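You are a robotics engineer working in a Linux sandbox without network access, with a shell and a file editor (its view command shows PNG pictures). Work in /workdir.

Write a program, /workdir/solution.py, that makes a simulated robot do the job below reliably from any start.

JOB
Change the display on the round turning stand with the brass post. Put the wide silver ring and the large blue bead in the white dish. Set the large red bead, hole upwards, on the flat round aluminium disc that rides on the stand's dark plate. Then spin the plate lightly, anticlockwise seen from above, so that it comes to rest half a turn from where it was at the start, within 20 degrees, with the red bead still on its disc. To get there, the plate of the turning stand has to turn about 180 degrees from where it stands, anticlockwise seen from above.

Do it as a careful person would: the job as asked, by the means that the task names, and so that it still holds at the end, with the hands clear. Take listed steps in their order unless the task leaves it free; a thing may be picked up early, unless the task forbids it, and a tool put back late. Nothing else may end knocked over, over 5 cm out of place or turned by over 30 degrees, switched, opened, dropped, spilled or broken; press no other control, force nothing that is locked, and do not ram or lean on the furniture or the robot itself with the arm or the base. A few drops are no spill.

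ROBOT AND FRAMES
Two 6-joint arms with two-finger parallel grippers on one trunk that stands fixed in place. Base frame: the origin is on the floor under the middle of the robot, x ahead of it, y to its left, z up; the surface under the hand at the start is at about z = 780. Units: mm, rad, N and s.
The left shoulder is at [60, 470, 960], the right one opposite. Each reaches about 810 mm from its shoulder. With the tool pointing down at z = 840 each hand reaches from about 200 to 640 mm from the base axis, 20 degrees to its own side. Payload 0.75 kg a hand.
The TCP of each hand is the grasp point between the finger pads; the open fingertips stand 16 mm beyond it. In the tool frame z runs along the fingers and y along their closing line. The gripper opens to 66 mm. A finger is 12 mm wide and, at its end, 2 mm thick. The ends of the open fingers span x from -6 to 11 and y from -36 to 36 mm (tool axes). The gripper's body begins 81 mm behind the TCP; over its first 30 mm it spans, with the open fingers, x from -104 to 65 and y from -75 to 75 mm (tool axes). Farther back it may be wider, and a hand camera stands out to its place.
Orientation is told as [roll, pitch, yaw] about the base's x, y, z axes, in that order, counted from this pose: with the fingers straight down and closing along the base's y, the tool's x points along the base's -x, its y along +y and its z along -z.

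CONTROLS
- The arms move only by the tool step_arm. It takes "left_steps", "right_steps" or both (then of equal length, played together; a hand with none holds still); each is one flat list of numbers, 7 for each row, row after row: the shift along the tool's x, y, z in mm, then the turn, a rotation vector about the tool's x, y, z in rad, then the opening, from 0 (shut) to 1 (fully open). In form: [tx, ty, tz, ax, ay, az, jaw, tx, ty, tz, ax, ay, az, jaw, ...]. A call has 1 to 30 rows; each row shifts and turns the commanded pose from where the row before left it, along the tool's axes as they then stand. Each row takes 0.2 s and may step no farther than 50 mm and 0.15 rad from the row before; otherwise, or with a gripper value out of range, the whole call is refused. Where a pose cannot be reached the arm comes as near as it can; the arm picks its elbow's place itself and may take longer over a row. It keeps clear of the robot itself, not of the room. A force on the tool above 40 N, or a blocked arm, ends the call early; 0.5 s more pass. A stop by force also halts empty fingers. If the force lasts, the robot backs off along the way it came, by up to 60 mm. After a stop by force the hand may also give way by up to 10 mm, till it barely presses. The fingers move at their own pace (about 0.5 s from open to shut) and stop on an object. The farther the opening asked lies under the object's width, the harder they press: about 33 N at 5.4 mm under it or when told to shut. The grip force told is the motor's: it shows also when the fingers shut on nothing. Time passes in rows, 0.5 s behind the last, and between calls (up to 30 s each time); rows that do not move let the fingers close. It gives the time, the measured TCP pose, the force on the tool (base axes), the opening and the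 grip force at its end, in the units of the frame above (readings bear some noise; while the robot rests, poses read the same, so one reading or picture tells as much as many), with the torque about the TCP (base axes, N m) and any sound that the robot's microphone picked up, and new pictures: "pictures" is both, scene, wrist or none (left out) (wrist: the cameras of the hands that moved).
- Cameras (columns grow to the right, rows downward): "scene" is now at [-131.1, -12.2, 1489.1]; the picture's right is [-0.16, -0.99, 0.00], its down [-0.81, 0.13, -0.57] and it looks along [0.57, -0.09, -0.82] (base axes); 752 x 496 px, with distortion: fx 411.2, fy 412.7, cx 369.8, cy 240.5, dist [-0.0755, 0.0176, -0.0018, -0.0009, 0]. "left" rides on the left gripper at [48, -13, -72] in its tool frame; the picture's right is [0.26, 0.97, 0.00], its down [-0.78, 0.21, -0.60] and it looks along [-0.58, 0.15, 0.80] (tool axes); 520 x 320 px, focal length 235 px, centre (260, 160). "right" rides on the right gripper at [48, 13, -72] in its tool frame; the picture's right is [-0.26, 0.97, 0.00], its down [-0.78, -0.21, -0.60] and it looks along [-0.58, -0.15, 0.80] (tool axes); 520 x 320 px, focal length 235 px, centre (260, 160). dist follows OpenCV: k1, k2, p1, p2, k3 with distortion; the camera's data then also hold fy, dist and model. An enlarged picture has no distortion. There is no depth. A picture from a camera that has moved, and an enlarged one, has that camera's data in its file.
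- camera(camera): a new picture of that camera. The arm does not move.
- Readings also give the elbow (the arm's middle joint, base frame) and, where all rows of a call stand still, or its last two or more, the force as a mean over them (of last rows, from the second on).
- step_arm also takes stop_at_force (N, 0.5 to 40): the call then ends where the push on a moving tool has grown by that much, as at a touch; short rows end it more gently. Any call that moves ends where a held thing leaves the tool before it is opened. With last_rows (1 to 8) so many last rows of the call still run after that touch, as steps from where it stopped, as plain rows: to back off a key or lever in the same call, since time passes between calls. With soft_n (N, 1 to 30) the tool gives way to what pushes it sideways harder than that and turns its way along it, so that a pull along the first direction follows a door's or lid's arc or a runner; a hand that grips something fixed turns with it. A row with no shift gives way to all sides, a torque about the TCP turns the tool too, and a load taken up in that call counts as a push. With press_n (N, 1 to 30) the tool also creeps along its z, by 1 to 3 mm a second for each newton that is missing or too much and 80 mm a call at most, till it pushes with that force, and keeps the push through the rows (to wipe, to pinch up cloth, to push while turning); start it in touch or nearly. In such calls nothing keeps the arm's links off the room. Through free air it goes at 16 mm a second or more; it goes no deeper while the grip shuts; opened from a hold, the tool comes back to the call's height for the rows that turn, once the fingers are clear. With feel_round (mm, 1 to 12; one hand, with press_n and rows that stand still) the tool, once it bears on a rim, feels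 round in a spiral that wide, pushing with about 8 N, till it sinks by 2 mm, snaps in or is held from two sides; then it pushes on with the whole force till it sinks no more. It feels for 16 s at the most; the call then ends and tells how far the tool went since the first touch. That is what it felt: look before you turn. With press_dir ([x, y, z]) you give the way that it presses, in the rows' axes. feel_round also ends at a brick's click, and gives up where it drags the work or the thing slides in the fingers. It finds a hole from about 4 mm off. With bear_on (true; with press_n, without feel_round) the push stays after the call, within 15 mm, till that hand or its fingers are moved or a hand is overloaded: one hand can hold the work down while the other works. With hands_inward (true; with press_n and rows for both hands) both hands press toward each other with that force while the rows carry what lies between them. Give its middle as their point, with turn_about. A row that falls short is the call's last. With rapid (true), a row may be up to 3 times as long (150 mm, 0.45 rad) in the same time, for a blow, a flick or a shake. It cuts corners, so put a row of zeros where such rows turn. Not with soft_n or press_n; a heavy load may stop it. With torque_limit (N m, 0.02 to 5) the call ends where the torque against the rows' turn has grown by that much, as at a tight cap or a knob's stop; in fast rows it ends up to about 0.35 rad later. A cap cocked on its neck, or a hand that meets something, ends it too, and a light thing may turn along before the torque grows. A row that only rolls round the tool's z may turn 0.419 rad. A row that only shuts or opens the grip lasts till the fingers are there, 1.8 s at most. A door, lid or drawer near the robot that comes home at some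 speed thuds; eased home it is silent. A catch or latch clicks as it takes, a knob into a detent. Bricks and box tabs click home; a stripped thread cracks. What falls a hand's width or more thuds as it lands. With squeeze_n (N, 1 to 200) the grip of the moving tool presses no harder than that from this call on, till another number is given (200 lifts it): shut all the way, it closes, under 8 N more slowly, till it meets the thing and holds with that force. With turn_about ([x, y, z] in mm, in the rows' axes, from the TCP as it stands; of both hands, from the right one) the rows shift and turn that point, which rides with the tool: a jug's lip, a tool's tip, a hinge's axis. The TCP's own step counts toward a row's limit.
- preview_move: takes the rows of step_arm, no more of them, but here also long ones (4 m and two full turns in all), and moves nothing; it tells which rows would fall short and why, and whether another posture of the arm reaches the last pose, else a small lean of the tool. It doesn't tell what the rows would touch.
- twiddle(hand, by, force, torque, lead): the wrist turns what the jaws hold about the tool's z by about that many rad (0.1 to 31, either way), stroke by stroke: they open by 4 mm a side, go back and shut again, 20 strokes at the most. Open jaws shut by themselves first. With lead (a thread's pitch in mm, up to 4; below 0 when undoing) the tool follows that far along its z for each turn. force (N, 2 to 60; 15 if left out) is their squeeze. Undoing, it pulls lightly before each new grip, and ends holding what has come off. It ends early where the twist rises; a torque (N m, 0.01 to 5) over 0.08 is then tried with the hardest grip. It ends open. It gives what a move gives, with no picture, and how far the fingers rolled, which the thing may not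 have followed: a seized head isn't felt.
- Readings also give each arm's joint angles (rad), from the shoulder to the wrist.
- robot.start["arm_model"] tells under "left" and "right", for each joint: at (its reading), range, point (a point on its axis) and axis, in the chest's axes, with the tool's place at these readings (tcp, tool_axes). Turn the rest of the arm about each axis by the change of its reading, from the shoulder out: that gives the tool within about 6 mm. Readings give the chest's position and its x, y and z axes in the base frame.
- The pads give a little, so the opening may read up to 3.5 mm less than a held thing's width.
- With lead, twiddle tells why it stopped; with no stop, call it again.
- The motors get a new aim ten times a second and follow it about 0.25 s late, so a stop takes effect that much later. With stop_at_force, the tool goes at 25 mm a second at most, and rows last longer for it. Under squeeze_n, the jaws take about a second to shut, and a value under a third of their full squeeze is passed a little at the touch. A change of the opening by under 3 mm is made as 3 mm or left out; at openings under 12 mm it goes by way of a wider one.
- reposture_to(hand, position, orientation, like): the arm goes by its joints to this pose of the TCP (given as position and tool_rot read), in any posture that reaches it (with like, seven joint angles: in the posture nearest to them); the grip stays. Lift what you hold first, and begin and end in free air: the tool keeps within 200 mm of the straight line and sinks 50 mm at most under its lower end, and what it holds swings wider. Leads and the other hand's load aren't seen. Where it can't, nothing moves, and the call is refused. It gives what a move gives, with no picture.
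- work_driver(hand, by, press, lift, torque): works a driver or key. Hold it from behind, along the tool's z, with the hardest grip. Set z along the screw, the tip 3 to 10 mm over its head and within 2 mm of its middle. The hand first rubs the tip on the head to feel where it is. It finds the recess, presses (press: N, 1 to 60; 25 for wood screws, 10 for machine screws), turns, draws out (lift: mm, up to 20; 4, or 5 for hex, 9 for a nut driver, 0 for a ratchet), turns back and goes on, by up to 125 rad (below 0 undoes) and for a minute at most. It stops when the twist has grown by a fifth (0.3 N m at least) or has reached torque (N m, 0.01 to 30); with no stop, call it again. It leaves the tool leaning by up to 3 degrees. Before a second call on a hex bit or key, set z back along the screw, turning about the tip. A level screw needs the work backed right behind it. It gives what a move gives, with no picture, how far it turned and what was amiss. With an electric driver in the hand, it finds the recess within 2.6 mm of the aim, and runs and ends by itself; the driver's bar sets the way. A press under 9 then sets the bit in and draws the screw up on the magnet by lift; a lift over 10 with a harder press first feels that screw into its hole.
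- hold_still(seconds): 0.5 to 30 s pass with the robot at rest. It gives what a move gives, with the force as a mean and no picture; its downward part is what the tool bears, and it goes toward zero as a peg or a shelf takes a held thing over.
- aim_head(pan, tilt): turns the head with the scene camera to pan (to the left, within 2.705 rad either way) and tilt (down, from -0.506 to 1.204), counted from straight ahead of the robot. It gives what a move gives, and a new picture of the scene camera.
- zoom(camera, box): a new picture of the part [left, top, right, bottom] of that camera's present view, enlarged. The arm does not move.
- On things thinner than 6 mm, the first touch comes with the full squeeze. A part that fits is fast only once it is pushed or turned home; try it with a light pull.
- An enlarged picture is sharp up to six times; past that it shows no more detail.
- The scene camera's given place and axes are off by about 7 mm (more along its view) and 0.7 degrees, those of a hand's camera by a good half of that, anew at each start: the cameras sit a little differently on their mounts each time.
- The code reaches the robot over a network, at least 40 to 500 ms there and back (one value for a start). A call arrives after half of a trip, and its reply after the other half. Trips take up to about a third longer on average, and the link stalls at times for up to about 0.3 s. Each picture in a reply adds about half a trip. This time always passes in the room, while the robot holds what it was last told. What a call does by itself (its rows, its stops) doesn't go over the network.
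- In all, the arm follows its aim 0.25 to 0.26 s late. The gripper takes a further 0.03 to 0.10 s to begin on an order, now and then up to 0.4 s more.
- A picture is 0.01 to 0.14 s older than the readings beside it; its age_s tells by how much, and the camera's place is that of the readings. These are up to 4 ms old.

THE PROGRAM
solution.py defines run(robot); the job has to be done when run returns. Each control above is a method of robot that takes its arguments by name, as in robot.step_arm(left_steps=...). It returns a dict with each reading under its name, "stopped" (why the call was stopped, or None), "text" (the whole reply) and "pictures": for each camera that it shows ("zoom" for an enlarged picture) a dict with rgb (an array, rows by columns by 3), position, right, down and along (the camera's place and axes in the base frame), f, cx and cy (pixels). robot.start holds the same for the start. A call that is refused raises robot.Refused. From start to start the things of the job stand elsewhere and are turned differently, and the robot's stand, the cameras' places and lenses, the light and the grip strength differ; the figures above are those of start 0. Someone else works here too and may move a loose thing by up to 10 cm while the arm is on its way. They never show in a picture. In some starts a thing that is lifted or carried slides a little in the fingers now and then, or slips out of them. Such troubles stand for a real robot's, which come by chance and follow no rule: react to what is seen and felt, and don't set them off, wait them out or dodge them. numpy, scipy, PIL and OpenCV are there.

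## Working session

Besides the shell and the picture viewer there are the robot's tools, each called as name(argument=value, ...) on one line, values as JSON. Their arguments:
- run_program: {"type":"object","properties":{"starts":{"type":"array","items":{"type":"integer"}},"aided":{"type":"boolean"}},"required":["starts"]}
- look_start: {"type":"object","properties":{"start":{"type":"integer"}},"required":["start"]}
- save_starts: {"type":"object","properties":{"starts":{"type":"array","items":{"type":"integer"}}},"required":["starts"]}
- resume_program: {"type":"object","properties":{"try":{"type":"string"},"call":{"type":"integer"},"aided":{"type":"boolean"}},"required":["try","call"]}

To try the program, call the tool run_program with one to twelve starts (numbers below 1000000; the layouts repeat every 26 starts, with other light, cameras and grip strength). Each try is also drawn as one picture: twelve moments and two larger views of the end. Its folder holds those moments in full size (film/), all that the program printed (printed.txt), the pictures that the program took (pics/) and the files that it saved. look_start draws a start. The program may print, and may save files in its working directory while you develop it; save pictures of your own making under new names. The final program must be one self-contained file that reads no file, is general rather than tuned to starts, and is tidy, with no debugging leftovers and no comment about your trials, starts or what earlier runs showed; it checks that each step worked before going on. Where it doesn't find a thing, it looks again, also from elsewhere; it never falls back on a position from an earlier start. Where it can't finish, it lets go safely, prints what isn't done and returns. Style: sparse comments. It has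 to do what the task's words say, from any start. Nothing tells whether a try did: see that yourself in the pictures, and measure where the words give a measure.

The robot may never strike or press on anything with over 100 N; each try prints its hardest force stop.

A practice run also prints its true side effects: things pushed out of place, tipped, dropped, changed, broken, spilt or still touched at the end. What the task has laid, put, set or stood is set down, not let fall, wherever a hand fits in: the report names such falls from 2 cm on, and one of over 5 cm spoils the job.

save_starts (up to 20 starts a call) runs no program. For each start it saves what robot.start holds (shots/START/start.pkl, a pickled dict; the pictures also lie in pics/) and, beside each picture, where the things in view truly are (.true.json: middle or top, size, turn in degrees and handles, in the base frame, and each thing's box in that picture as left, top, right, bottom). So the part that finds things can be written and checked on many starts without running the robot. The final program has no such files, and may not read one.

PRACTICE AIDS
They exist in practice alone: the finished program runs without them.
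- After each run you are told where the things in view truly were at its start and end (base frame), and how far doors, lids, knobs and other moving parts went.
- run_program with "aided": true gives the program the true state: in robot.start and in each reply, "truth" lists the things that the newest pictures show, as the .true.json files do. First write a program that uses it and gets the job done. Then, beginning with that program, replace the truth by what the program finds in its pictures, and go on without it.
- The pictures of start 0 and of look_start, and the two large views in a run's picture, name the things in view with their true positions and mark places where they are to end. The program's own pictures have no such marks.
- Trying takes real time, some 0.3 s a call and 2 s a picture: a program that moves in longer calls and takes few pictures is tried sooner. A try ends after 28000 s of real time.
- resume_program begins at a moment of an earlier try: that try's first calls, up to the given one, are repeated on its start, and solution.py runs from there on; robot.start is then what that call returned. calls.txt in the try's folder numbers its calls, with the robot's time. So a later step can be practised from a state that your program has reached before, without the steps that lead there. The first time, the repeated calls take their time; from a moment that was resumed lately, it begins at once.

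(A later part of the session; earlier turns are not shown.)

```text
truly, at the start (base frame, mm): wide silver ring middle [416.0, 15.0, 815.0], turned 88.0 degrees; trinket dish middle [324.0, 206.0, 792.0], turned 49.0 degrees; large blue ceramic bead middle [387.0, -49.0, 819.0], turned 60.0 degrees; large red ceramic bead middle [332.0, -126.0, 787.0], turned 94.0 degrees; aluminium pendant blank middle [329.0, -11.0, 813.0], turned -104.0 degrees; plate of the turning stand middle [360.0, 0.0, 813.0], turned to -0.0 degrees (shut 0.0, open 360.0); start key of the UV lamp middle [565.0, 125.0, 869.0], slid to -0.0 (shut 0.0, open 2.0); turning display stand middle [360.0, 0.0, 790.0], turned -90.0 degrees; tray of the UV lamp middle [565.0, 165.0, 802.0], slid to 0.0 (shut 0.0, open 92.0); UV resin lamp middle [595.0, 165.0, 824.0], turned -90.0 degrees; mould of pink resin gel middle [505.0, 300.0, 788.0], turned -90.0 degrees; lever of the embossing press middle [577.0, 452.0, 1015.0], turned to -0.0 degrees (shut 0.0, open 76.0); silver flower link middle [558.0, -215.0, 787.0], turned -48.0 degrees; spool of rust brown waxed thread middle [610.0, -255.0, 805.0], turned -90.0 degrees; ram of the press middle [575.0, 490.0, 927.0], slid to -0.0 (shut 0.0, open 40.0)
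truly, at the end (base frame, mm): wide silver ring middle [334.0, 195.0, 791.0], turned 155.0 degrees; trinket dish middle [324.0, 206.0, 792.0], turned 49.0 degrees; large blue ceramic bead middle [315.0, 214.0, 795.0], turned 59.0 degrees; large red ceramic bead middle [389.0, 8.0, 822.0], turned -121.0 degrees; aluminium pendant blank middle [392.0, 9.0, 813.0], turned 75.0 degrees; plate of the turning stand middle [361.0, -1.0, 813.0], turned to 178.9 degrees (shut 0.0, open 360.0); mould of pink resin gel middle [505.0, 300.0, 788.0], turned -90.0 degrees; lever of the embossing press middle [577.0, 452.0, 1015.0], turned to -0.0 degrees (shut 0.0, open 76.0); brass bangle middle [330.0, -600.0, 784.0], turned -90.0 degrees; ram of the press middle [575.0, 490.0, 927.0], slid to -0.0 (shut 0.0, open 40.0); start key of the UV lamp middle [565.0, 125.0, 869.0], slid to -0.0 (shut 0.0, open 2.0); tray of the UV lamp middle [565.0, 165.0, 802.0], slid to 0.0 (shut 0.0, open 92.0); spool of purple and white waxed thread middle [611.0, -356.0, 805.0], turned -90.0 degrees; UV resin lamp middle [595.0, 165.0, 824.0], turned -90.0 degrees; spool of rust brown waxed thread middle [610.0, -255.0, 805.0], turned -90.0 degrees; turning display stand middle [361.0, -1.0, 790.0], turned -90.0 degrees
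truly, parts that move: plate of the turning stand turns from 0 (shut) to 360 (open) degrees: -0 at the start, -3.1 to 178.9 on the way, 178.9 at the end; start key of the UV lamp slides from 0 (shut) to 2 (open) mm: -0 at the start, -0 to -0 on the way, -0 at the end; tray of the UV lamp slides from 0 (shut) to 92 (open) mm: 0 at the start, 0 to 0 on the way, 0 at the end; lever of the embossing press turns from 0 (shut) to 76 (open) degrees: -0 at the start, -0 to -0 on the way, -0 at the end; ram of the press slides from 0 (shut) to 40 (open) mm: -0 at the start, -0 to -0 on the way, -0 at the end
 [-0.2 -0.2] call 46
 look 11 r blue OK [40 48] rest [58 96] tip [0.2 0.2 0.2] tgt [-0.3 -0.1] call 49
 closed 16.9
 look 12 r stand OK [19 20] rest [40 40] tip [0.1 1.3 0.2] tgt [ 0.  -0.1] call 54
 look 13 r stand FAILED [ 8 17] rest [32 32] tip [ 0.1 -0.1 -0.1] tgt [ 0.1 -0. ] call 56
 lower 0.3 [1.3 0.8]
SEEN stand [366.9   1.1 812. ] dish [328.1 209.1 804. ] disc [334.8  -9.8 813.5] red [ 339.2 -127.3  787. ] blue [292.2  92.4 787. ] ring [336.8 198.3 791. ] hole 5 turned -1.3 None missing [] call 65 t 0
* plan blue left 8.4 [292.6  91.7 782.8] p 0.15 121 dish [315.6 221.7 790.8] p 0.15 135
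 look 14 l blue OK [48 48] rest [166 180] tip [-0.3  0.6 -0.2] tgt [ 0. -0.] call 67
 look 15 l blue OK [48 48] rest [119 133] tip [-0.  -0.1 -0.3] tgt [-0.2 -0.4] call 69
 lower 0.5 [ 0.9 -0.8]
 look 16 l blue OK [48 48] rest [109 119] tip [ 0.5 -0.5  0.1] tgt [0.3 0. ] call 76
 closed 16.9
 look 17 l dish OK [59 59] rest [  0 112] tip [0.2 0.  0.6] tgt [ 1.5 -3.3] call 82
 look 18 l dish OK [45 51] rest [22 83] tip [ 0.  -0.2  0. ] tgt [-0.3 -0.5] call 87
 lower -0.5 [ 1.7 -2.2]
SEEN stand [366.9   1.1 812. ] dish [328.1 209.1 804. ] disc [334.8  -9.8 813.5] red [ 339.2 -127.3  787. ] blue [318.9 217.6 795. ] ring [336.8 198.4 791. ] hole 5 turned -1.2 None missing [] call 96 t 0
* plan red right 8.0 [ 339.7 -126.7  782.8] p 0.15 230 disc [335.5  -9.6 817.8] p 0.15 194
 look 19 r red OK [48 48] rest [ 39 169] tip [ 0.6 -1.  -0.8] tgt [-0.5  1.2] call 98
 look 20 r red OK [48 48] rest [ 56 163] tip [ 0.4 -0.2 -0.1] tgt [ 0.6 -0.1] call 100
 lower 0.3 [ 0.8 -0.3]
 look 21 r red OK [43 48] rest [ 51 148] tip [ 0.2  0.1 -0.1] tgt [-0.4 -0.1] call 104
 closed 16.9
 look 22 r disc OK [27 27] rest [79 80] tip [-0.1  0.   0.7] tgt [0.5 0.5] call 111
 look 23 r disc OK [23 23] rest [79 83] tip [ 0.2 -0.1 -0. ] tgt [-0.1  0.1] call 116
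 lower 0.0 [1.1 1.7]
SEEN stand [366.9   1.1 812. ] dish [328.1 209.1 804. ] disc [334.5  -8.8 813.5] red [338.4  -8.1 822. ] blue [318.9 217.6 795. ] ring [336.8 198.4 791. ] hole 7 turned -2.9 None missing [] call 125 t 0
 look 24 l stand OK [75 87] rest [43 43] tip [-0.4  0.6  1.5] tgt [-0. -0.] call 127
 look 25 l stand OK [73 83] rest [31 31] tip [ 0.1 -0.3  0.1] tgt [-0.1  0.1] call 130
 closed 23.4
SEEN stand [367.3  -0.  812. ] dish [328.1 209.1 804. ] disc [398.5  10.7 813.5] red [396.9  10.1 822. ] blue [319.3 217.2 795. ] ring [336.8 198.4 791. ] hole 8 turned 179.0 None missing [] call 138 t 0
Done; the plate turned 179 degrees.

start 123: the program ran to its end; ended at 234 s after 140 calls; force stops 0; side effects: none; picture: runs/020_start123/film.png
truly, at the start (base frame, mm): wide silver ring middle [329.0, 49.0, 815.0], turned -91.0 degrees; trinket dish middle [317.0, 183.0, 792.0], turned -5.0 degrees; large blue ceramic bead middle [397.0, -16.0, 819.0], turned -7.0 degrees; large red ceramic bead middle [275.0, -148.0, 787.0], turned -88.0 degrees; aluminium pendant blank middle [333.0, -17.0, 813.0], turned 175.0 degrees; plate of the turning stand middle [360.0, 0.0, 813.0], turned to 0.0 degrees (shut 0.0, open 360.0); turning display stand middle [360.0, 0.0, 790.0], turned -90.0 degrees; silver flower link middle [559.0, -201.0, 789.0], turned -114.0 degrees; start key of the UV lamp middle [565.0, 125.0, 869.0], slid to -0.0 (shut 0.0, open 2.0); spool of rust brown waxed thread middle [610.0, -255.0, 805.0], turned -90.0 degrees; tray of the UV lamp middle [565.0, 165.0, 802.0], slid to 0.0 (shut 0.0, open 92.0); UV resin lamp middle [595.0, 165.0, 824.0], turned -90.0 degrees; bead box middle [630.0, -300.0, 805.0],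 turned -90.0 degrees; spool of purple and white waxed thread middle [611.0, -356.0, 805.0], turned -90.0 degrees; spool of black waxed thread middle [651.0, -278.0, 804.0], turned -90.0 degrees; blue tape measure middle [667.0, -204.0, 793.0], its own corners [[672.0, -205.0, 787.0], [678.0, -193.0, 787.0], [678.0, -193.0, 800.0], [672.0, -205.0, 800.0]], 14% lying open
truly, at the end (base frame, mm): wide silver ring middle [307.0, 192.0, 791.0], turned -82.0 degrees; trinket dish middle [317.0, 183.0, 792.0], turned -5.0 degrees; large blue ceramic bead middle [333.0, 167.0, 795.0], turned -77.0 degrees; large red ceramic bead middle [386.0, 13.0, 822.0], turned 63.0 degrees; aluminium pendant blank middle [388.0, 15.0, 813.0], turned -9.0 degrees; plate of the turning stand middle [360.0, -1.0, 813.0], turned to 176.3 degrees (shut 0.0, open 360.0); mould of pink resin gel middle [505.0, 300.0, 788.0], turned -90.0 degrees; pink thread end middle [501.0, -237.0, 784.0]; brass bangle middle [330.0, -600.0, 784.0], turned -90.0 degrees; lever of the embossing press middle [577.0, 452.0, 1015.0], turned to -0.0 degrees (shut 0.0, open 76.0); ram of the press middle [575.0, 490.0, 927.0], slid to -0.0 (shut 0.0, open 40.0); start key of the UV lamp middle [565.0, 125.0, 869.0], slid to -0.0 (shut 0.0, open 2.0); tray of the UV lamp middle [565.0, 165.0, 802.0], slid to 0.0 (shut 0.0, open 92.0); spool of purple and white waxed thread middle [611.0, -356.0, 805.0], turned -90.0 degrees; turning display stand middle [360.0, -1.0, 790.0], turned -90.0 degrees; UV resin lamp middle [595.0, 165.0, 824.0], turned -90.0 degrees
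truly, parts that move: plate of the turning stand turns from 0 (shut) to 360 (open) degrees: 0 at the start, -2.2 to 176.3 on the way, 176.3 at the end; start key of the UV lamp slides from 0 (shut) to 2 (open) mm: -0 at the start, -0 to -0 on the way, -0 at the end; tray of the UV lamp slides from 0 (shut) to 92 (open) mm: 0 at the start, 0 to 0 on the way, 0 at the end; lever of the embossing press turns from 0 (shut) to 76 (open) degrees: -0 at the start, -0 to -0 on the way, -0 at the end; ram of the press slides from 0 (shut) to 40 (open) mm: -0 at the start, -0 to -0 on the way, -0 at the end
.1] call 50
 look 11 r blue OK [38 48] rest [154 179] tip [ 0.1  0.1 -0.4] tgt [ 0.3 -0.2] call 52
 closed 17.1
 look 12 r stand OK [18 18] rest [23 23] tip [-1.3  0.3 -0.7] tgt [ 0.  -0.1] call 57
 look 13 r stand FAILED [4 7] rest [37 37] tip [0. 0. 0.] tgt [ 0.1 -0.1] call 60
 lower 1.1 [0.8 0.9]
SEEN stand [363.6  11.1 812. ] dish [321.5 195.6 804. ] disc [335.6  -5.7 813.5] red [ 276.6 -137.5  787. ] blue [291.3 102.4 787. ] ring [310.6 204.3 791. ] hole 5 turned -1.0 None missing [] call 70 t 0
* plan blue left 8.4 [291.7 101.7 782.8] p 0.15 122 dish [335.2 182.  790.8] p 0.15 133
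 look 14 l blue OK [48 48] rest [140 161] tip [ 0.   1.1 -0. ] tgt [-0.6  0.3] call 72
 look 15 l blue OK [48 48] rest [125 139] tip [ 0.2 -0.2  0.1] tgt [-0.2  0.1] call 74
 lower 0.2 [-0.5 -0.3]
 look 16 l blue OK [48 48] rest [ 99 138] tip [-0.  -0.1  0.2] tgt [ 0.4 -0.2] call 79
 closed 17.1
 look 17 l dish OK [28 28] rest [ 35 103] tip [-0.7  0.   0.7] tgt [-0.5 -0.3] call 85
 look 18 l dish OK [25 28] rest [ 39 117] tip [ 0.   0.1 -0.5] tgt [ 0.5 -0. ] call 88
 lower -0.3 [ 1.1 -1.6]
SEEN stand [363.6  11.1 812. ] dish [321.6 195.6 804. ] disc [335.6  -5.7 813.5] red [ 276.5 -137.6  787. ] blue [337.8 179.8 795. ] ring [310.7 204.3 791. ] hole 5 turned -1.0 None missing [] call 98 t 0
* plan red right 8.2 [ 276.9 -136.9  782.8] p 0.15 236 disc [336.2  -5.3 817.8] p 0.15 209
 look 19 r red OK [48 48] rest [119 132] tip [ 0.7 -0.1 -0.8] tgt [ 0.4 -0.7] call 100
 look 20 r red OK [45 48] rest [101 176] tip [ 0.3  0.2 -0.4] tgt [-0.5  0.2] call 102
 lower 1.2 [1.8 1.5]
 look 21 r red OK [41 48] rest [ 97 218] tip [ 0.   0.2 -0.2] tgt [-0.3  0.3] call 107
 closed 16.9
 look 22 r disc OK [27 27] rest [67 78] tip [ 0.3 -0.3  0.4] tgt [0.1 0.5] call 114
 look 23 r disc OK [25 25] rest [67 81] tip [ 0.2 -0.3 -0.1] tgt [-0.1  0.2] call 116
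 lower -0.1 [1.5 1.8]
SEEN stand [363.6  11.2 812. ] dish [321.6 195.6 804. ] disc [335.3  -5.3 813.5] red [339.   -4.2 822. ] blue [337.7 179.8 795. ] ring [310.7 204.3 791. ] hole 7 turned -1.7 None missing [] call 125 t 0
 look 24 l stand OK [65 79] rest [26 26] tip [ 1.3 -1.8  1.4] tgt [-0.  0.] call 127
 look 25 l stand OK [66 76] rest [18 18] tip [ 0.4 -0.6  0.1] tgt [-0.2  0.2] call 129
 closed 23.7
SEEN stand [364.   10.3 812. ] dish [321.6 195.6 804. ] disc [391.9  25.4 813.5] red [390.   24.5 822. ] blue [337.6 179.9 795. ] ring [310.6 204.3 791. ] hole 6 turned 176.4 None missing [] call 140 t 0
Done; the plate turned 176 degrees.

start 124: the program ran to its end; ended at 227 s after 125 calls; force stops 0; side effects: none; picture: runs/020_start124/film.png
truly, at the start (base frame, mm): wide silver ring middle [403.0, -84.0, 815.0], turned 115.0 degrees; trinket dish middle [287.0, 52.0, 792.0], turned -5.0 degrees; large blue ceramic bead middle [349.0, -68.0, 819.0], turned -37.0 degrees; large red ceramic bead middle [281.0, -194.0, 787.0], turned -111.0 degrees; aluminium pendant blank middle [310.0, -110.0, 813.0], turned -164.0 degrees; plate of the turning stand middle [360.0, -100.0, 813.0], turned to -0.0 degrees (shut 0.0, open 360.0); turning display stand middle [360.0, -100.0, 790.0], turned -90.0 degrees; start key of the UV lamp middle [565.0, 25.0, 869.0], slid to -0.0 (shut 0.0, open 2.0); tray of the UV lamp middle [565.0, 65.0, 802.0], slid to 0.0 (shut 0.0, open 92.0); mould of pink resin gel middle [505.0, 200.0, 788.0], turned -90.0 degrees; UV resin lamp middle [595.0, 65.0, 824.0], turned -90.0 degrees; silver flower link middle [559.0, -301.0, 789.0], turned -114.0 degrees; lever of the embossing press middle [577.0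, 352.0, 1015.0], turned to -0.0 degrees (shut 0.0, open 76.0); spool of rust brown waxed thread middle [610.0, -355.0, 805.0], turned -90.0 degrees
truly, at the end (base frame, mm): wide silver ring middle [289.0, 69.0, 791.0], turned 20.0 degrees; trinket dish middle [287.0, 52.0, 792.0], turned -5.0 degrees; large blue ceramic bead middle [287.0, 33.0, 795.0], turned -38.0 degrees; large red ceramic bead middle [405.0, -100.0, 822.0], turned 41.0 degrees; aluminium pendant blank middle [410.0, -98.0, 813.0], turned 8.0 degrees; plate of the turning stand middle [360.0, -99.0, 813.0], turned to 171.8 degrees (shut 0.0, open 360.0); lever of the embossing press middle [577.0, 352.0, 1015.0], turned to -0.0 degrees (shut 0.0, open 76.0); ram of the press middle [575.0, 390.0, 927.0], slid to -0.0 (shut 0.0, open 40.0); turning display stand middle [360.0, -99.0, 790.0], turned -89.0 degrees; mould of pink resin gel middle [505.0, 200.0, 788.0], turned -90.0 degrees; silver flower link middle [558.0, -315.0, 787.0], turned -48.0 degrees; silver flower link middle [559.0, -301.0, 789.0], turned -114.0 degrees; spool of rust brown waxed thread middle [610.0, -355.0, 805.0], turned -90.0 degrees; spool of purple and white waxed thread middle [611.0, -456.0, 805.0], turned -90.0 degrees; bead box middle [630.0, -400.0, 805.0], turned -90.0 degrees; spool of black waxed thread middle [651.0, -378.0, 804.0], turned -90.0 degrees
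truly, parts that move: plate of the turning stand turns from 0 (shut) to 360 (open) degrees: -0 at the start, -0 to 171.8 on the way, 171.8 at the end; start key of the UV lamp slides from 0 (shut) to 2 (open) mm: -0 at the start, -0 to -0 on the way, -0 at the end; tray of the UV lamp slides from 0 (shut) to 92 (open) mm: 0 at the start, 0 to 0 on the way, 0 at the end; lever of the embossing press turns from 0 (shut) to 76 (open) degrees: -0 at the start, -0 to -0 on the way, -0 at the end; ram of the press slides from 0 (shut) to 40 (open) mm: -0 at the start, -0 to -0 on the way, -0 at the end
 ] dish [284.5  40.2 804. ] disc [ 308.3 -121.5  813.5] red [ 280.2 -206.6  787. ] blue [284.7  21.7 795. ] ring [400.9 -95.8 815. ] hole 5 turned 0.1 None missing [] call 40 t 0
* plan ring right 6.2 [399.9 -95.9 812.8] p 0.15 362 dish [284.7  54.8 788.8] p 0.15 261
 lens right [ 42.7  13.6 -90.2]
 look 7 r stand OK [135 135] rest [161 174] tip [-5.7 -8.2  8.5] tgt [-0.  0.] call 44
 look 8 r stand OK [126 127] rest [141 141] tip [-2.4  0.8 -3.6] tgt [ 0.  -0.1] call 46
 look 9 r ring OK [48 48] rest [119 140] tip [2.3 1.4 1. ] tgt [0.7 0.5] call 49
 look 10 r ring OK [48 48] rest [125 142] tip [ 0.2  0.  -0.8] tgt [ 0.5 -1. ] call 51
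 look 11 r ring OK [45 48] rest [ 96 130] tip [ 0.2 -0.2 -0.6] tgt [0.3 1.1] call 54
 lower 1.4 [0.4 2.5]
 closed 27.8
 look 12 r dish OK [27 27] rest [23 25] tip [0.  0.3 0.9] tgt [ 0.3 -0.6] call 63
 look 13 r dish OK [32 32] rest [46 48] tip [ 0.2 -0.  -0.5] tgt [0.1 0.6] call 68
 lower 1.4 [1.3 0.9]
SEEN stand [ 358.5 -111.3  812. ] dish [284.1  39.6 804. ] disc [ 310.3 -128.4  813.5] red [ 280.3 -206.6  787. ] blue [284.4  21.3 795. ] ring [285.2  56.7 791. ] hole 5 turned 8.1 None missing [] call 77 t 0
* plan red right 8.3 [ 280.8 -206.   782.8] p 0.15 230 disc [ 310.9 -127.9  817.8] p 0.15 218
 look 14 r red OK [48 48] rest [103 133] tip [ 0.2 -0.6 -1.4] tgt [-0.9 -0.2] call 79
 look 15 r red OK [48 48] rest [ 97 139] tip [0.1 0.3 0. ] tgt [-0.4  0.2] call 81
 lower -0.2 [-0.4 -1.7]
 look 16 r red OK [48 48] rest [ 84 182] tip [ 0.1  0.3 -0.1] tgt [0.  0.4] call 86
 closed 17.0
 look 17 r disc OK [29 29] rest [ 93 133] tip [-0.2  0.2  0.5] tgt [-0.7 -0.2] call 94
 look 18 r disc OK [23 23] rest [ 94 140] tip [-0.2 -0.2  0. ] tgt [0.1 0.1] call 98
 lower 0.3 [1.6 2. ]
SEEN stand [ 358.6 -111.4  812. ] dish [284.1  39.7 804. ] disc [ 310.6 -127.1  813.5] red [ 315.7 -124.   822. ] blue [284.4  21.2 795. ] ring [285.2  56.7 791. ] hole 8 turned 6.7 None missing [] call 107 t 0
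 look 19 r stand OK [84 87] rest [96 96] tip [1.1 0.2 0.9] tgt [-0. -0.] call 109
 look 20 r stand OK [72 76] rest [96 96] tip [-0.2  0.  -0.2] tgt [ 0.1 -0. ] call 112
 closed 23.7
* missing after scene ['red']
 look 21 l stand OK [135 140] rest [48 48] tip [ 0.7 -0.3  2.2] tgt [-0.  -0.1] call 123
SEEN stand [ 358.2 -110.7  812. ] dish [284.1  39.7 804. ] disc [ 408.2 -109.6  813.5] blue [284.4  21.2 795. ] ring [285.2  56.8 791. ] red [ 404.  -112.1  822. ] hole 10 turned 169.8 None missing [] call 125 t 226
Done; the plate turned 170 degrees.

start 125: the program ran to its end; ended at 653 s after 260 calls; force stops 0; side effects: none; picture: runs/020_start125/film.png
truly, at the start (base frame, mm): wide silver ring middle [337.0, -4.0, 815.0], turned -171.0 degrees; trinket dish middle [380.0, 163.0, 792.0], turned -10.0 degrees; large blue ceramic bead middle [361.0, -74.0, 819.0], turned -95.0 degrees; large red ceramic bead middle [325.0, -259.0, 787.0], turned 131.0 degrees; aluminium pendant blank middle [322.0, -61.0, 813.0], turned -127.0 degrees; plate of the turning stand middle [360.0, -50.0, 813.0], turned to 0.0 degrees (shut 0.0, open 360.0); turning display stand middle [360.0, -50.0, 790.0], turned -90.0 degrees; start key of the UV lamp middle [565.0, 75.0, 869.0], slid to -0.0 (shut 0.0, open 2.0); tray of the UV lamp middle [565.0, 115.0, 802.0], slid to 0.0 (shut 0.0, open 92.0); UV resin lamp middle [595.0, 115.0, 824.0], turned -90.0 degrees; mould of pink resin gel middle [505.0, 250.0, 788.0], turned -90.0 degrees; silver flower link middle [558.0, -265.0, 787.0], turned -48.0 degrees; silver flower link middle [559.0, -252.0, 789.0], turned -114.0 degrees; silver flower link middle [572.0, -244.0, 788.0], turned -42.0 degrees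; spool of rust brown waxed thread middle [610.0, -305.0, 805.0], turned -90.0 degrees; spool of purple and white waxed thread middle [611.0, -406.0, 805.0], turned -90.0 degrees
truly, at the end (base frame, mm): wide silver ring middle [371.0, 172.0, 791.0], turned -155.0 degrees; trinket dish middle [380.0, 163.0, 792.0], turned -10.0 degrees; large blue ceramic bead middle [360.0, -74.0, 819.0], turned -98.0 degrees; large red ceramic bead middle [325.0, -259.0, 787.0], turned 131.0 degrees; aluminium pendant blank middle [322.0, -59.0, 813.0], turned -130.0 degrees; plate of the turning stand middle [360.0, -50.0, 813.0], turned to -3.2 degrees (shut 0.0, open 360.0); lever of the embossing press middle [577.0, 402.0, 1015.0], turned to -0.0 degrees (shut 0.0, open 76.0); mould of pink resin gel middle [505.0, 250.0, 788.0], turned -90.0 degrees; ram of the press middle [575.0, 440.0, 927.0], slid to -0.0 (shut 0.0, open 40.0); silver flower link middle [558.0, -265.0, 787.0], turned -48.0 degrees; silver flower link middle [559.0, -252.0, 789.0], turned -114.0 degrees; turning display stand middle [360.0, -50.0, 790.0], turned -90.0 degrees; brass bangle middle [330.0, -650.0, 784.0], turned -90.0 degrees; spool of rust brown waxed thread middle [610.0, -305.0, 805.0], turned -90.0 degrees; spool of purple and white waxed thread middle [611.0, -406.0, 805.0], turned -90.0 degrees; bead box middle [630.0, -350.0, 805.0], turned -90.0 degrees
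truly, parts that move: plate of the turning stand turns from 0 (shut) to 360 (open) degrees: 0 at the start, -3.2 to 1.7 on the way, -3.2 at the end; start key of the UV lamp slides from 0 (shut) to 2 (open) mm: -0 at the start, -0 to -0 on the way, -0 at the end; tray of the UV lamp slides from 0 (shut) to 92 (open) mm: 0 at the start, 0 to 0 on the way, 0 at the end; lever of the embossing press turns from 0 (shut) to 76 (open) degrees: -0 at the start, -0 to -0 on the way, -0 at the end; ram of the press slides from 0 (shut) to 40 (open) mm: -0 at the start, -0 to -0 on the way, -0 at the end
 None missing [] call 216 t 0
* plan blue left -0.5 [355.3 -84.5 817.5] p 0.75 88 dish [389.6 140.7 793.5] p 0.75 149
 look 50 l stand OK [138 139] rest [112 114] tip [-8.1 -7.5  6.8] tgt [-0.   0.1] call 218
 look 51 l stand OK [134 134] rest [183 203] tip [ 0.1 -2.  -0.3] tgt [-0.   0.1] call 220
 look 52 l blue FAILED [ 4 13] rest [164 178] tip [0.2 0.1 0. ] tgt [0.8 0. ] call 222
Looking again, because the blue bead is not where it was
SEEN stand [355.5 -57.6 812. ] dish [374.7 154.8 804. ] disc [316.7 -66.8 813.5] red [ 320.7 -267.1  787. ] blue [355.5 -82.4 819. ] ring [364.8 163.2 791. ] hole 5 turned -2.9 None missing [] call 228 t 0
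* plan blue left -0.4 [355.4 -84.5 817.5] p 0.75 88 dish [389.6 140.7 793.5] p 0.75 149
 look 53 l stand OK [139 140] rest [113 114] tip [-8.1 -7.4  6.6] tgt [-0.   0.1] call 230
 look 54 l stand OK [135 135] rest [183 202] tip [ 0.  -2.3 -0.6] tgt [-0.   0.1] call 232
 look 55 l blue FAILED [ 3 13] rest [165 179] tip [ 0.1 -0.1  0.1] tgt [0.7 0.1] call 234
Looking again, because the blue bead is not where it was
SEEN stand [355.5 -57.6 812. ] dish [374.7 154.8 804. ] disc [316.7 -66.8 813.5] red [ 320.8 -267.1  787. ] blue [355.4 -82.3 819. ] ring [364.8 163.3 791. ] hole 5 turned -2.9 None missing [] call 240 t 0
* plan blue left -0.5 [355.3 -84.4 817.5] p 0.75 88 dish [389.6 140.7 793.5] p 0.75 149
 look 56 l stand OK [140 140] rest [113 114] tip [-8.  -7.5  7.1] tgt [-0.   0.1] call 242
 look 57 l stand OK [134 134] rest [182 202] tip [-0.  -2.1 -0.5] tgt [-0.   0.1] call 244
 look 58 l blue FAILED [ 6 13] rest [165 184] tip [ 0.1 -0.1  0.2] tgt [-0.7 -0.6] call 246
Looking again, because the blue bead is not where it was
SEEN stand [355.5 -57.6 812. ] dish [374.7 154.8 804. ] disc [316.7 -66.8 813.5] red [ 320.7 -267.1  787. ] blue [355.5 -82.3 819. ] ring [364.8 163.2 791. ] hole 5 turned -2.9 None missing [] call 252 t 0
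* plan blue left -0.5 [355.4 -84.4 817.5] p 0.75 88 dish [389.6 140.7 793.5] p 0.75 149
 look 59 l stand OK [138 139] rest [113 114] tip [-8.2 -7.3  6.6] tgt [-0.   0.1] call 254
 look 60 l stand OK [134 134] rest [181 203] tip [ 0.2 -2.2 -0.3] tgt [-0.   0.1] call 256
 look 61 l blue FAILED [ 6 13] rest [161 180] tip [ 0.  -0.6  1. ] tgt [-0.8 -0.3] call 258
Looking again, because the blue bead is not where it was
Stopped, because too many steps went wrong
Not done: the blue bead is not seen in the dish; the red bead is not seen upright on the disc; the plate was last seen turned by -3 degrees

start 126: the program ran to its end; ended at 359 s after 185 calls; force stops 0; side effects: none; picture: runs/020_start126/film.png
truly, at the start (base frame, mm): wide silver ring middle [409.0, -46.0, 815.0], turned -46.0 degrees; trinket dish middle [448.0, 110.0, 792.0], turned -92.0 degrees; large blue ceramic bead middle [359.0, -89.0, 819.0], turned 62.0 degrees; large red ceramic bead middle [339.0, -199.0, 787.0], turned -59.0 degrees; aluminium pendant blank middle [317.0, -20.0, 813.0], turned -95.0 degrees; plate of the turning stand middle [360.0, -50.0, 813.0], turned to -0.0 degrees (shut 0.0, open 360.0); turning display stand middle [360.0, -50.0, 790.0], turned -90.0 degrees; start key of the UV lamp middle [565.0, 75.0, 869.0], slid to -0.0 (shut 0.0, open 2.0); tray of the UV lamp middle [565.0, 115.0, 802.0], slid to 0.0 (shut 0.0, open 92.0); UV resin lamp middle [595.0, 115.0, 824.0], turned -90.0 degrees; mould of pink resin gel middle [505.0, 250.0, 788.0], turned -90.0 degrees; silver flower link middle [558.0, -265.0, 787.0], turned -48.0 degrees; silver flower link middle [559.0, -251.0, 789.0], turned -114.0 degrees; silver flower link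 middle [572.0, -244.0, 788.0], turned -42.0 degrees; spool of rust brown waxed thread middle [610.0, -305.0, 805.0], turned -90.0 degrees; spool of purple and white waxed thread middle [611.0, -406.0, 805.0], turned -90.0 degrees
truly, at the end (base frame, mm): wide silver ring middle [458.0, 101.0, 791.0], turned -150.0 degrees; trinket dish middle [448.0, 110.0, 792.0], turned -93.0 degrees; large blue ceramic bead middle [438.0, 121.0, 795.0], turned 86.0 degrees; large red ceramic bead middle [401.0, -82.0, 822.0], turned 70.0 degrees; aluminium pendant blank middle [402.0, -81.0, 813.0], turned 84.0 degrees; plate of the turning stand middle [360.0, -51.0, 813.0], turned to 179.5 degrees (shut 0.0, open 360.0); lever of the embossing press middle [577.0, 402.0, 1015.0], turned to -0.0 degrees (shut 0.0, open 76.0); mould of pink resin gel middle [505.0, 250.0, 788.0], turned -90.0 degrees; ram of the press middle [575.0, 440.0, 927.0], slid to -0.0 (shut 0.0, open 40.0); turning display stand middle [360.0, -51.0, 790.0], turned -90.0 degrees; silver flower link middle [558.0, -265.0, 787.0], turned -48.0 degrees; silver flower link middle [559.0, -251.0, 789.0], turned -114.0 degrees; brass bangle middle [330.0, -650.0, 784.0], turned -90.0 degrees; spool of rust brown waxed thread middle [610.0, -305.0, 805.0], turned -90.0 degrees; spool of purple and white waxed thread middle [611.0, -406.0, 805.0], turned -90.0 degrees; bead box middle [630.0, -350.0, 805.0], turned -90.0 degrees
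truly, parts that move: plate of the turning stand turns from 0 (shut) to 360 (open) degrees: -0 at the start, -0 to 179.5 on the way, 179.5 at the end; start key of the UV lamp slides from 0 (shut) to 2 (open) mm: -0 at the start, -0 to -0 on the way, -0 at the end; tray of the UV lamp slides from 0 (shut) to 92 (open) mm: 0 at the start, 0 to 0 on the way, 0 at the end; lever of the embossing press turns from 0 (shut) to 76 (open) degrees: -0 at the start, -0 to -0 on the way, -0 at the end; ram of the press slides from 0 (shut) to 40 (open) mm: -0 at the start, -0 to -0 on the way, -0 at the end
look 16 r ring OK [48 48] rest [ 93 111] tip [-0.1 -0.1 -0.3] tgt [ 0.1 -0.3] call 84
 lower 0.3 [1.6 1.1]
 closed 26.7
 look 17 r stand OK [32 35] rest [80 80] tip [ 0.6  0.3 -1.5] tgt [0. 0.] call 94
 look 18 r stand FAILED [4 5] rest [ 90 104] tip [0. 0. 0.] tgt [-0.   0.1] call 99
 lower 0.3 [1.  0.9]
SEEN stand [370.6 -56.4 812. ] dish [458.5 102.9 804. ] disc [324.2 -30.6 813.5] red [ 349.5 -206.1  787. ] blue [449.4 112.8 795. ] ring [346.2  58.9 783. ] hole 5 turned 5.4 None missing [] call 109 t 0
* plan ring left 4.3 [346.8  58.1 780.8] p 0.15 124 dish [468.8  92.6 788.8] p 0.15 137
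 look 19 l ring OK [48 48] rest [132 144] tip [ 0.1  0.1 -0.5] tgt [0.6 0.8] call 111
 look 20 l ring OK [48 48] rest [101 112] tip [ 0.2 -0.  -0.1] tgt [ 0.3 -0.3] call 113
 lower 0.1 [0.4 0.1]
 look 21 l ring OK [48 48] rest [62 70] tip [0.2 0.2 0.3] tgt [ 0.  -0.2] call 119
 lower 0.2 [ 1.  -0.5]
 closed 26.9
 look 22 l dish OK [32 32] rest [33 36] tip [ 0.3 -0.3  1.3] tgt [0.1 2.9] call 127
 look 23 l dish OK [34 35] rest [38 48] tip [ 0.1 -0.1 -0.3] tgt [ 0.2 -0.4] call 131
 lower 0.8 [ 2.2 -1.5]
SEEN stand [370.6 -56.4 812. ] dish [458.4 102.9 804. ] disc [324.2 -30.6 813.5] red [ 349.6 -206.1  787. ] blue [448.7 113.7 795. ] ring [467.8  93.2 791. ] hole 5 turned 5.4 None missing [] call 141 t 0
* plan red right 7.9 [ 350.2 -205.5  782.8] p 0.15 222 disc [325.  -30.6 817.8] p 0.15 178
 look 24 r red OK [47 48] rest [18 37] tip [ 1.6 -0.9 -0.6] tgt [ 0.1 -0.4] call 143
 look 25 r red OK [43 48] rest [23 32] tip [0.7 0.3 0.4] tgt [-0.3  0.1] call 145
 lower 0.3 [0.5 0.9]
 look 26 r red OK [42 48] rest [18 23] tip [0.5 0.2 0. ] tgt [0.2 0.1] call 151
 closed 16.8
 look 27 r disc OK [28 28] rest [67 72] tip [-1.3 -0.3  0.5] tgt [0.2 0.6] call 159
 look 28 r disc OK [26 26] rest [63 71] tip [-0.3  0.  -0. ] tgt [-0.  -0.1] call 162
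 lower -1.1 [0.9 2.7]
SEEN stand [370.6 -56.4 812. ] dish [458.4 102.9 804. ] disc [323.8 -31.6 813.5] red [325.3 -31.1 822. ] blue [448.7 113.5 795. ] ring [467.8  93.2 791. ] hole 5 turned 6.7 None missing [] call 172 t 0
 look 29 r stand OK [96 98] rest [76 76] tip [-0.3  0.4  1.8] tgt [ 0. -0.] call 174
 look 30 r stand OK [76 82] rest [49 49] tip [0.2 0.2 0.1] tgt [-0.1 -0.2] call 176
 closed 23.5
SEEN stand [370.2 -57.2 812. ] dish [458.4 102.9 804. ] disc [412.3 -88.1 813.5] red [411.8 -89.6 822. ] blue [448.7 113.5 795. ] ring [467.9  93.2 791. ] hole 7 turned 178.3 None missing [] call 185 t 0
Done; the plate turned 178 degrees.

start 127: the program ran to its end; ended at 223 s after 123 calls; force stops 0; side effects: none; picture: runs/020_start127/film.png
truly, at the start (base frame, mm): wide silver ring middle [425.0, 3.0, 815.0], turned -171.0 degrees; trinket dish middle [357.0, 144.0, 792.0], turned -118.0 degrees; large blue ceramic bead middle [405.0, -72.0, 819.0], turned 3.0 degrees; large red ceramic bead middle [323.0, -274.0, 787.0], turned 110.0 degrees; aluminium pendant blank middle [357.0, -62.0, 813.0], turned 80.0 degrees; plate of the turning stand middle [410.0, -50.0, 813.0], turned to 0.0 degrees (shut 0.0, open 360.0); turning display stand middle [410.0, -50.0, 790.0], turned -90.0 degrees; start key of the UV lamp middle [615.0, 75.0, 869.0], slid to -0.0 (shut 0.0, open 2.0); silver flower link middle [609.0, -252.0, 789.0], turned -114.0 degrees; silver flower link middle [608.0, -265.0, 787.0], turned -48.0 degrees; silver flower link middle [622.0, -244.0, 788.0], turned -42.0 degrees; mould of pink resin gel middle [555.0, 250.0, 788.0], turned -90.0 degrees; tray of the UV lamp middle [615.0, 115.0, 802.0], slid to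 0.0 (shut 0.0, open 92.0); spool of rust brown waxed thread middle [660.0, -305.0, 805.0], turned -90.0 degrees; UV resin lamp middle [645.0, 115.0, 824.0], turned -90.0 degrees; bead box middle [680.0, -350.0, 805.0], turned -90.0 degrees
truly, at the end (base frame, mm): wide silver ring middle [366.0, 133.0, 791.0], turned -157.0 degrees; trinket dish middle [355.0, 144.0, 792.0], turned -117.0 degrees; large blue ceramic bead middle [360.0, 161.0, 795.0], turned 15.0 degrees; large red ceramic bead middle [462.0, -40.0, 822.0], turned -63.0 degrees; aluminium pendant blank middle [462.0, -40.0, 813.0], turned -101.0 degrees; plate of the turning stand middle [409.0, -51.0, 813.0], turned to 177.9 degrees (shut 0.0, open 360.0); mould of pink resin gel middle [555.0, 250.0, 788.0], turned -90.0 degrees; lever of the embossing press middle [627.0, 402.0, 1015.0], turned to -0.0 degrees (shut 0.0, open 76.0); turning display stand middle [409.0, -51.0, 790.0], turned -89.0 degrees; ram of the press middle [625.0, 440.0, 927.0], slid to -0.0 (shut 0.0, open 40.0); brass bangle middle [380.0, -650.0, 784.0], turned -90.0 degrees; spool of rust brown waxed thread middle [660.0, -305.0, 805.0], turned -90.0 degrees; spool of purple and white waxed thread middle [661.0, -406.0, 805.0], turned -90.0 degrees; bead box middle [680.0, -350.0, 805.0], turned -90.0 degrees; tray of the UV lamp middle [615.0, 115.0, 802.0], slid to 0.0 (shut 0.0, open 92.0); start key of the UV lamp middle [615.0, 75.0, 869.0], slid to -0.0 (shut 0.0, open 2.0)
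truly, parts that move: plate of the turning stand turns from 0 (shut) to 360 (open) degrees: 0 at the start, -5.9 to 177.9 on the way, 177.9 at the end; start key of the UV lamp slides from 0 (shut) to 2 (open) mm: -0 at the start, -0 to -0 on the way, -0 at the end; tray of the UV lamp slides from 0 (shut) to 92 (open) mm: 0 at the start, 0 to 0 on the way, 0 at the end; lever of the embossing press turns from 0 (shut) to 76 (open) degrees: -0 at the start, -0 to -0 on the way, -0 at the end; ram of the press slides from 0 (shut) to 40 (open) mm: -0 at the start, -0 to -0 on the way, -0 at the end
.3  0.5  0.6] tgt [2.  0.7] call 27
 look 6 l dish OK [26 26] rest [15 21] tip [ 0.7  0.1 -0.4] tgt [ 0. -0.] call 30
 lower 0.3 [ 0.1 -1.3]
SEEN stand [412.5 -59.  812. ] dish [357.9 133.1 804. ] disc [358.6 -67.4 813.5] red [ 327.4 -283.2  787. ] blue [405.9 -81.  819. ] ring [367.1 121.5 791. ] hole 6 turned -4.0 None missing [] call 42 t 0
* plan blue right 1.3 [406.8 -79.2 816.9] p 0.6 243 dish [358.3 153.6 792.9] p 0.6 259
 lens right [ 45.9   9.9 -86.4]
 look 7 r stand OK [123 128] rest [172 207] tip [ 3.4 -9.6  5.1] tgt [0.  0.1] call 46
 look 8 r stand OK [133 137] rest [107 107] tip [-4.3  0.2 -2.8] tgt [0. 0.] call 48
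 look 9 r blue OK [45 48] rest [135 154] tip [ 0.6 -1.9 -0.2] tgt [-0.4 -0.4] call 50
 look 10 r blue OK [43 48] rest [133 150] tip [0.4 0.4 0.2] tgt [ 0.2 -0.4] call 52
 look 11 r blue OK [40 48] rest [111 131] tip [ 0.3 -0.1  0.1] tgt [-0.3 -0. ] call 57
 closed 17.1
 look 12 r dish OK [44 44] rest [26 28] tip [-0.2  0.2 -0.7] tgt [0.8 0.4] call 64
 look 13 r dish OK [36 36] rest [42 48] tip [ 0.3 -0.3 -0.6] tgt [-0.6  0.1] call 69
 lower -0.5 [ 3.9 -0.8]
SEEN stand [412.5 -59.  812. ] dish [355.9 133.2 804. ] disc [358.7 -68.4 813.5] red [ 327.4 -283.2  787. ] blue [360.8 150.3 795. ] ring [365.9 121.6 791. ] hole 6 turned -2.9 None missing [] call 80 t 0
* plan red right 8.3 [ 328.  -282.7  782.8] p 0.15 214 disc [359.4 -67.9 817.8] p 0.15 218
 look 14 r red OK [48 48] rest [ 0 12] tip [-0.1 -0.2 -1. ] tgt [-1.7 -2.1] call 82
 look 15 r red OK [45 48] rest [ 0 10] tip [-0.2 -0.3 -1. ] tgt [-0.8 -0.3] call 84
 lower 0.4 [0.  0.2]
 look 16 r red OK [43 48] rest [ 0 12] tip [-0.  -0.1 -0.4] tgt [-0.7 -0.4] call 89
 closed 16.7
 look 17 r disc OK [26 27] rest [55 76] tip [0.5 1.2 1.4] tgt [-0.7 -0.7] call 95
 look 18 r disc OK [24 25] rest [55 78] tip [-0.1 -0.   0.1] tgt [-0.1  0. ] call 100
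 lower 0.6 [-0.4  0.8]
SEEN stand [412.5 -59.  812. ] dish [355.9 133.2 804. ] disc [358.6 -67.3 813.5] red [359.5 -67.7 822. ] blue [360.8 150.3 795. ] ring [365.9 121.6 791. ] hole 5 turned -4.0 None missing [] call 109 t 0
 look 19 r stand OK [87 97] rest [96 96] tip [ 0.4 -0.9  1.7] tgt [0.  0.1] call 111
 look 20 r stand OK [63 79] rest [96 96] tip [-0.2  0.1 -0.3] tgt [ 0.1 -0. ] call 114
 closed 23.6
SEEN stand [411.6 -59.9 812. ] dish [355.9 133.2 804. ] disc [463.9 -49.2 813.5] red [464.5 -48.5 822. ] blue [360.8 150.4 795. ] ring [365.9 121.6 791. ] hole 5 turned 178.8 None missing [] call 123 t 0
Done; the plate turned 179 degrees.

start 128: the program ran to its end; ended at 249 s after 149 calls; force stops 0; side effects: none; picture: runs/020_start128/film.png
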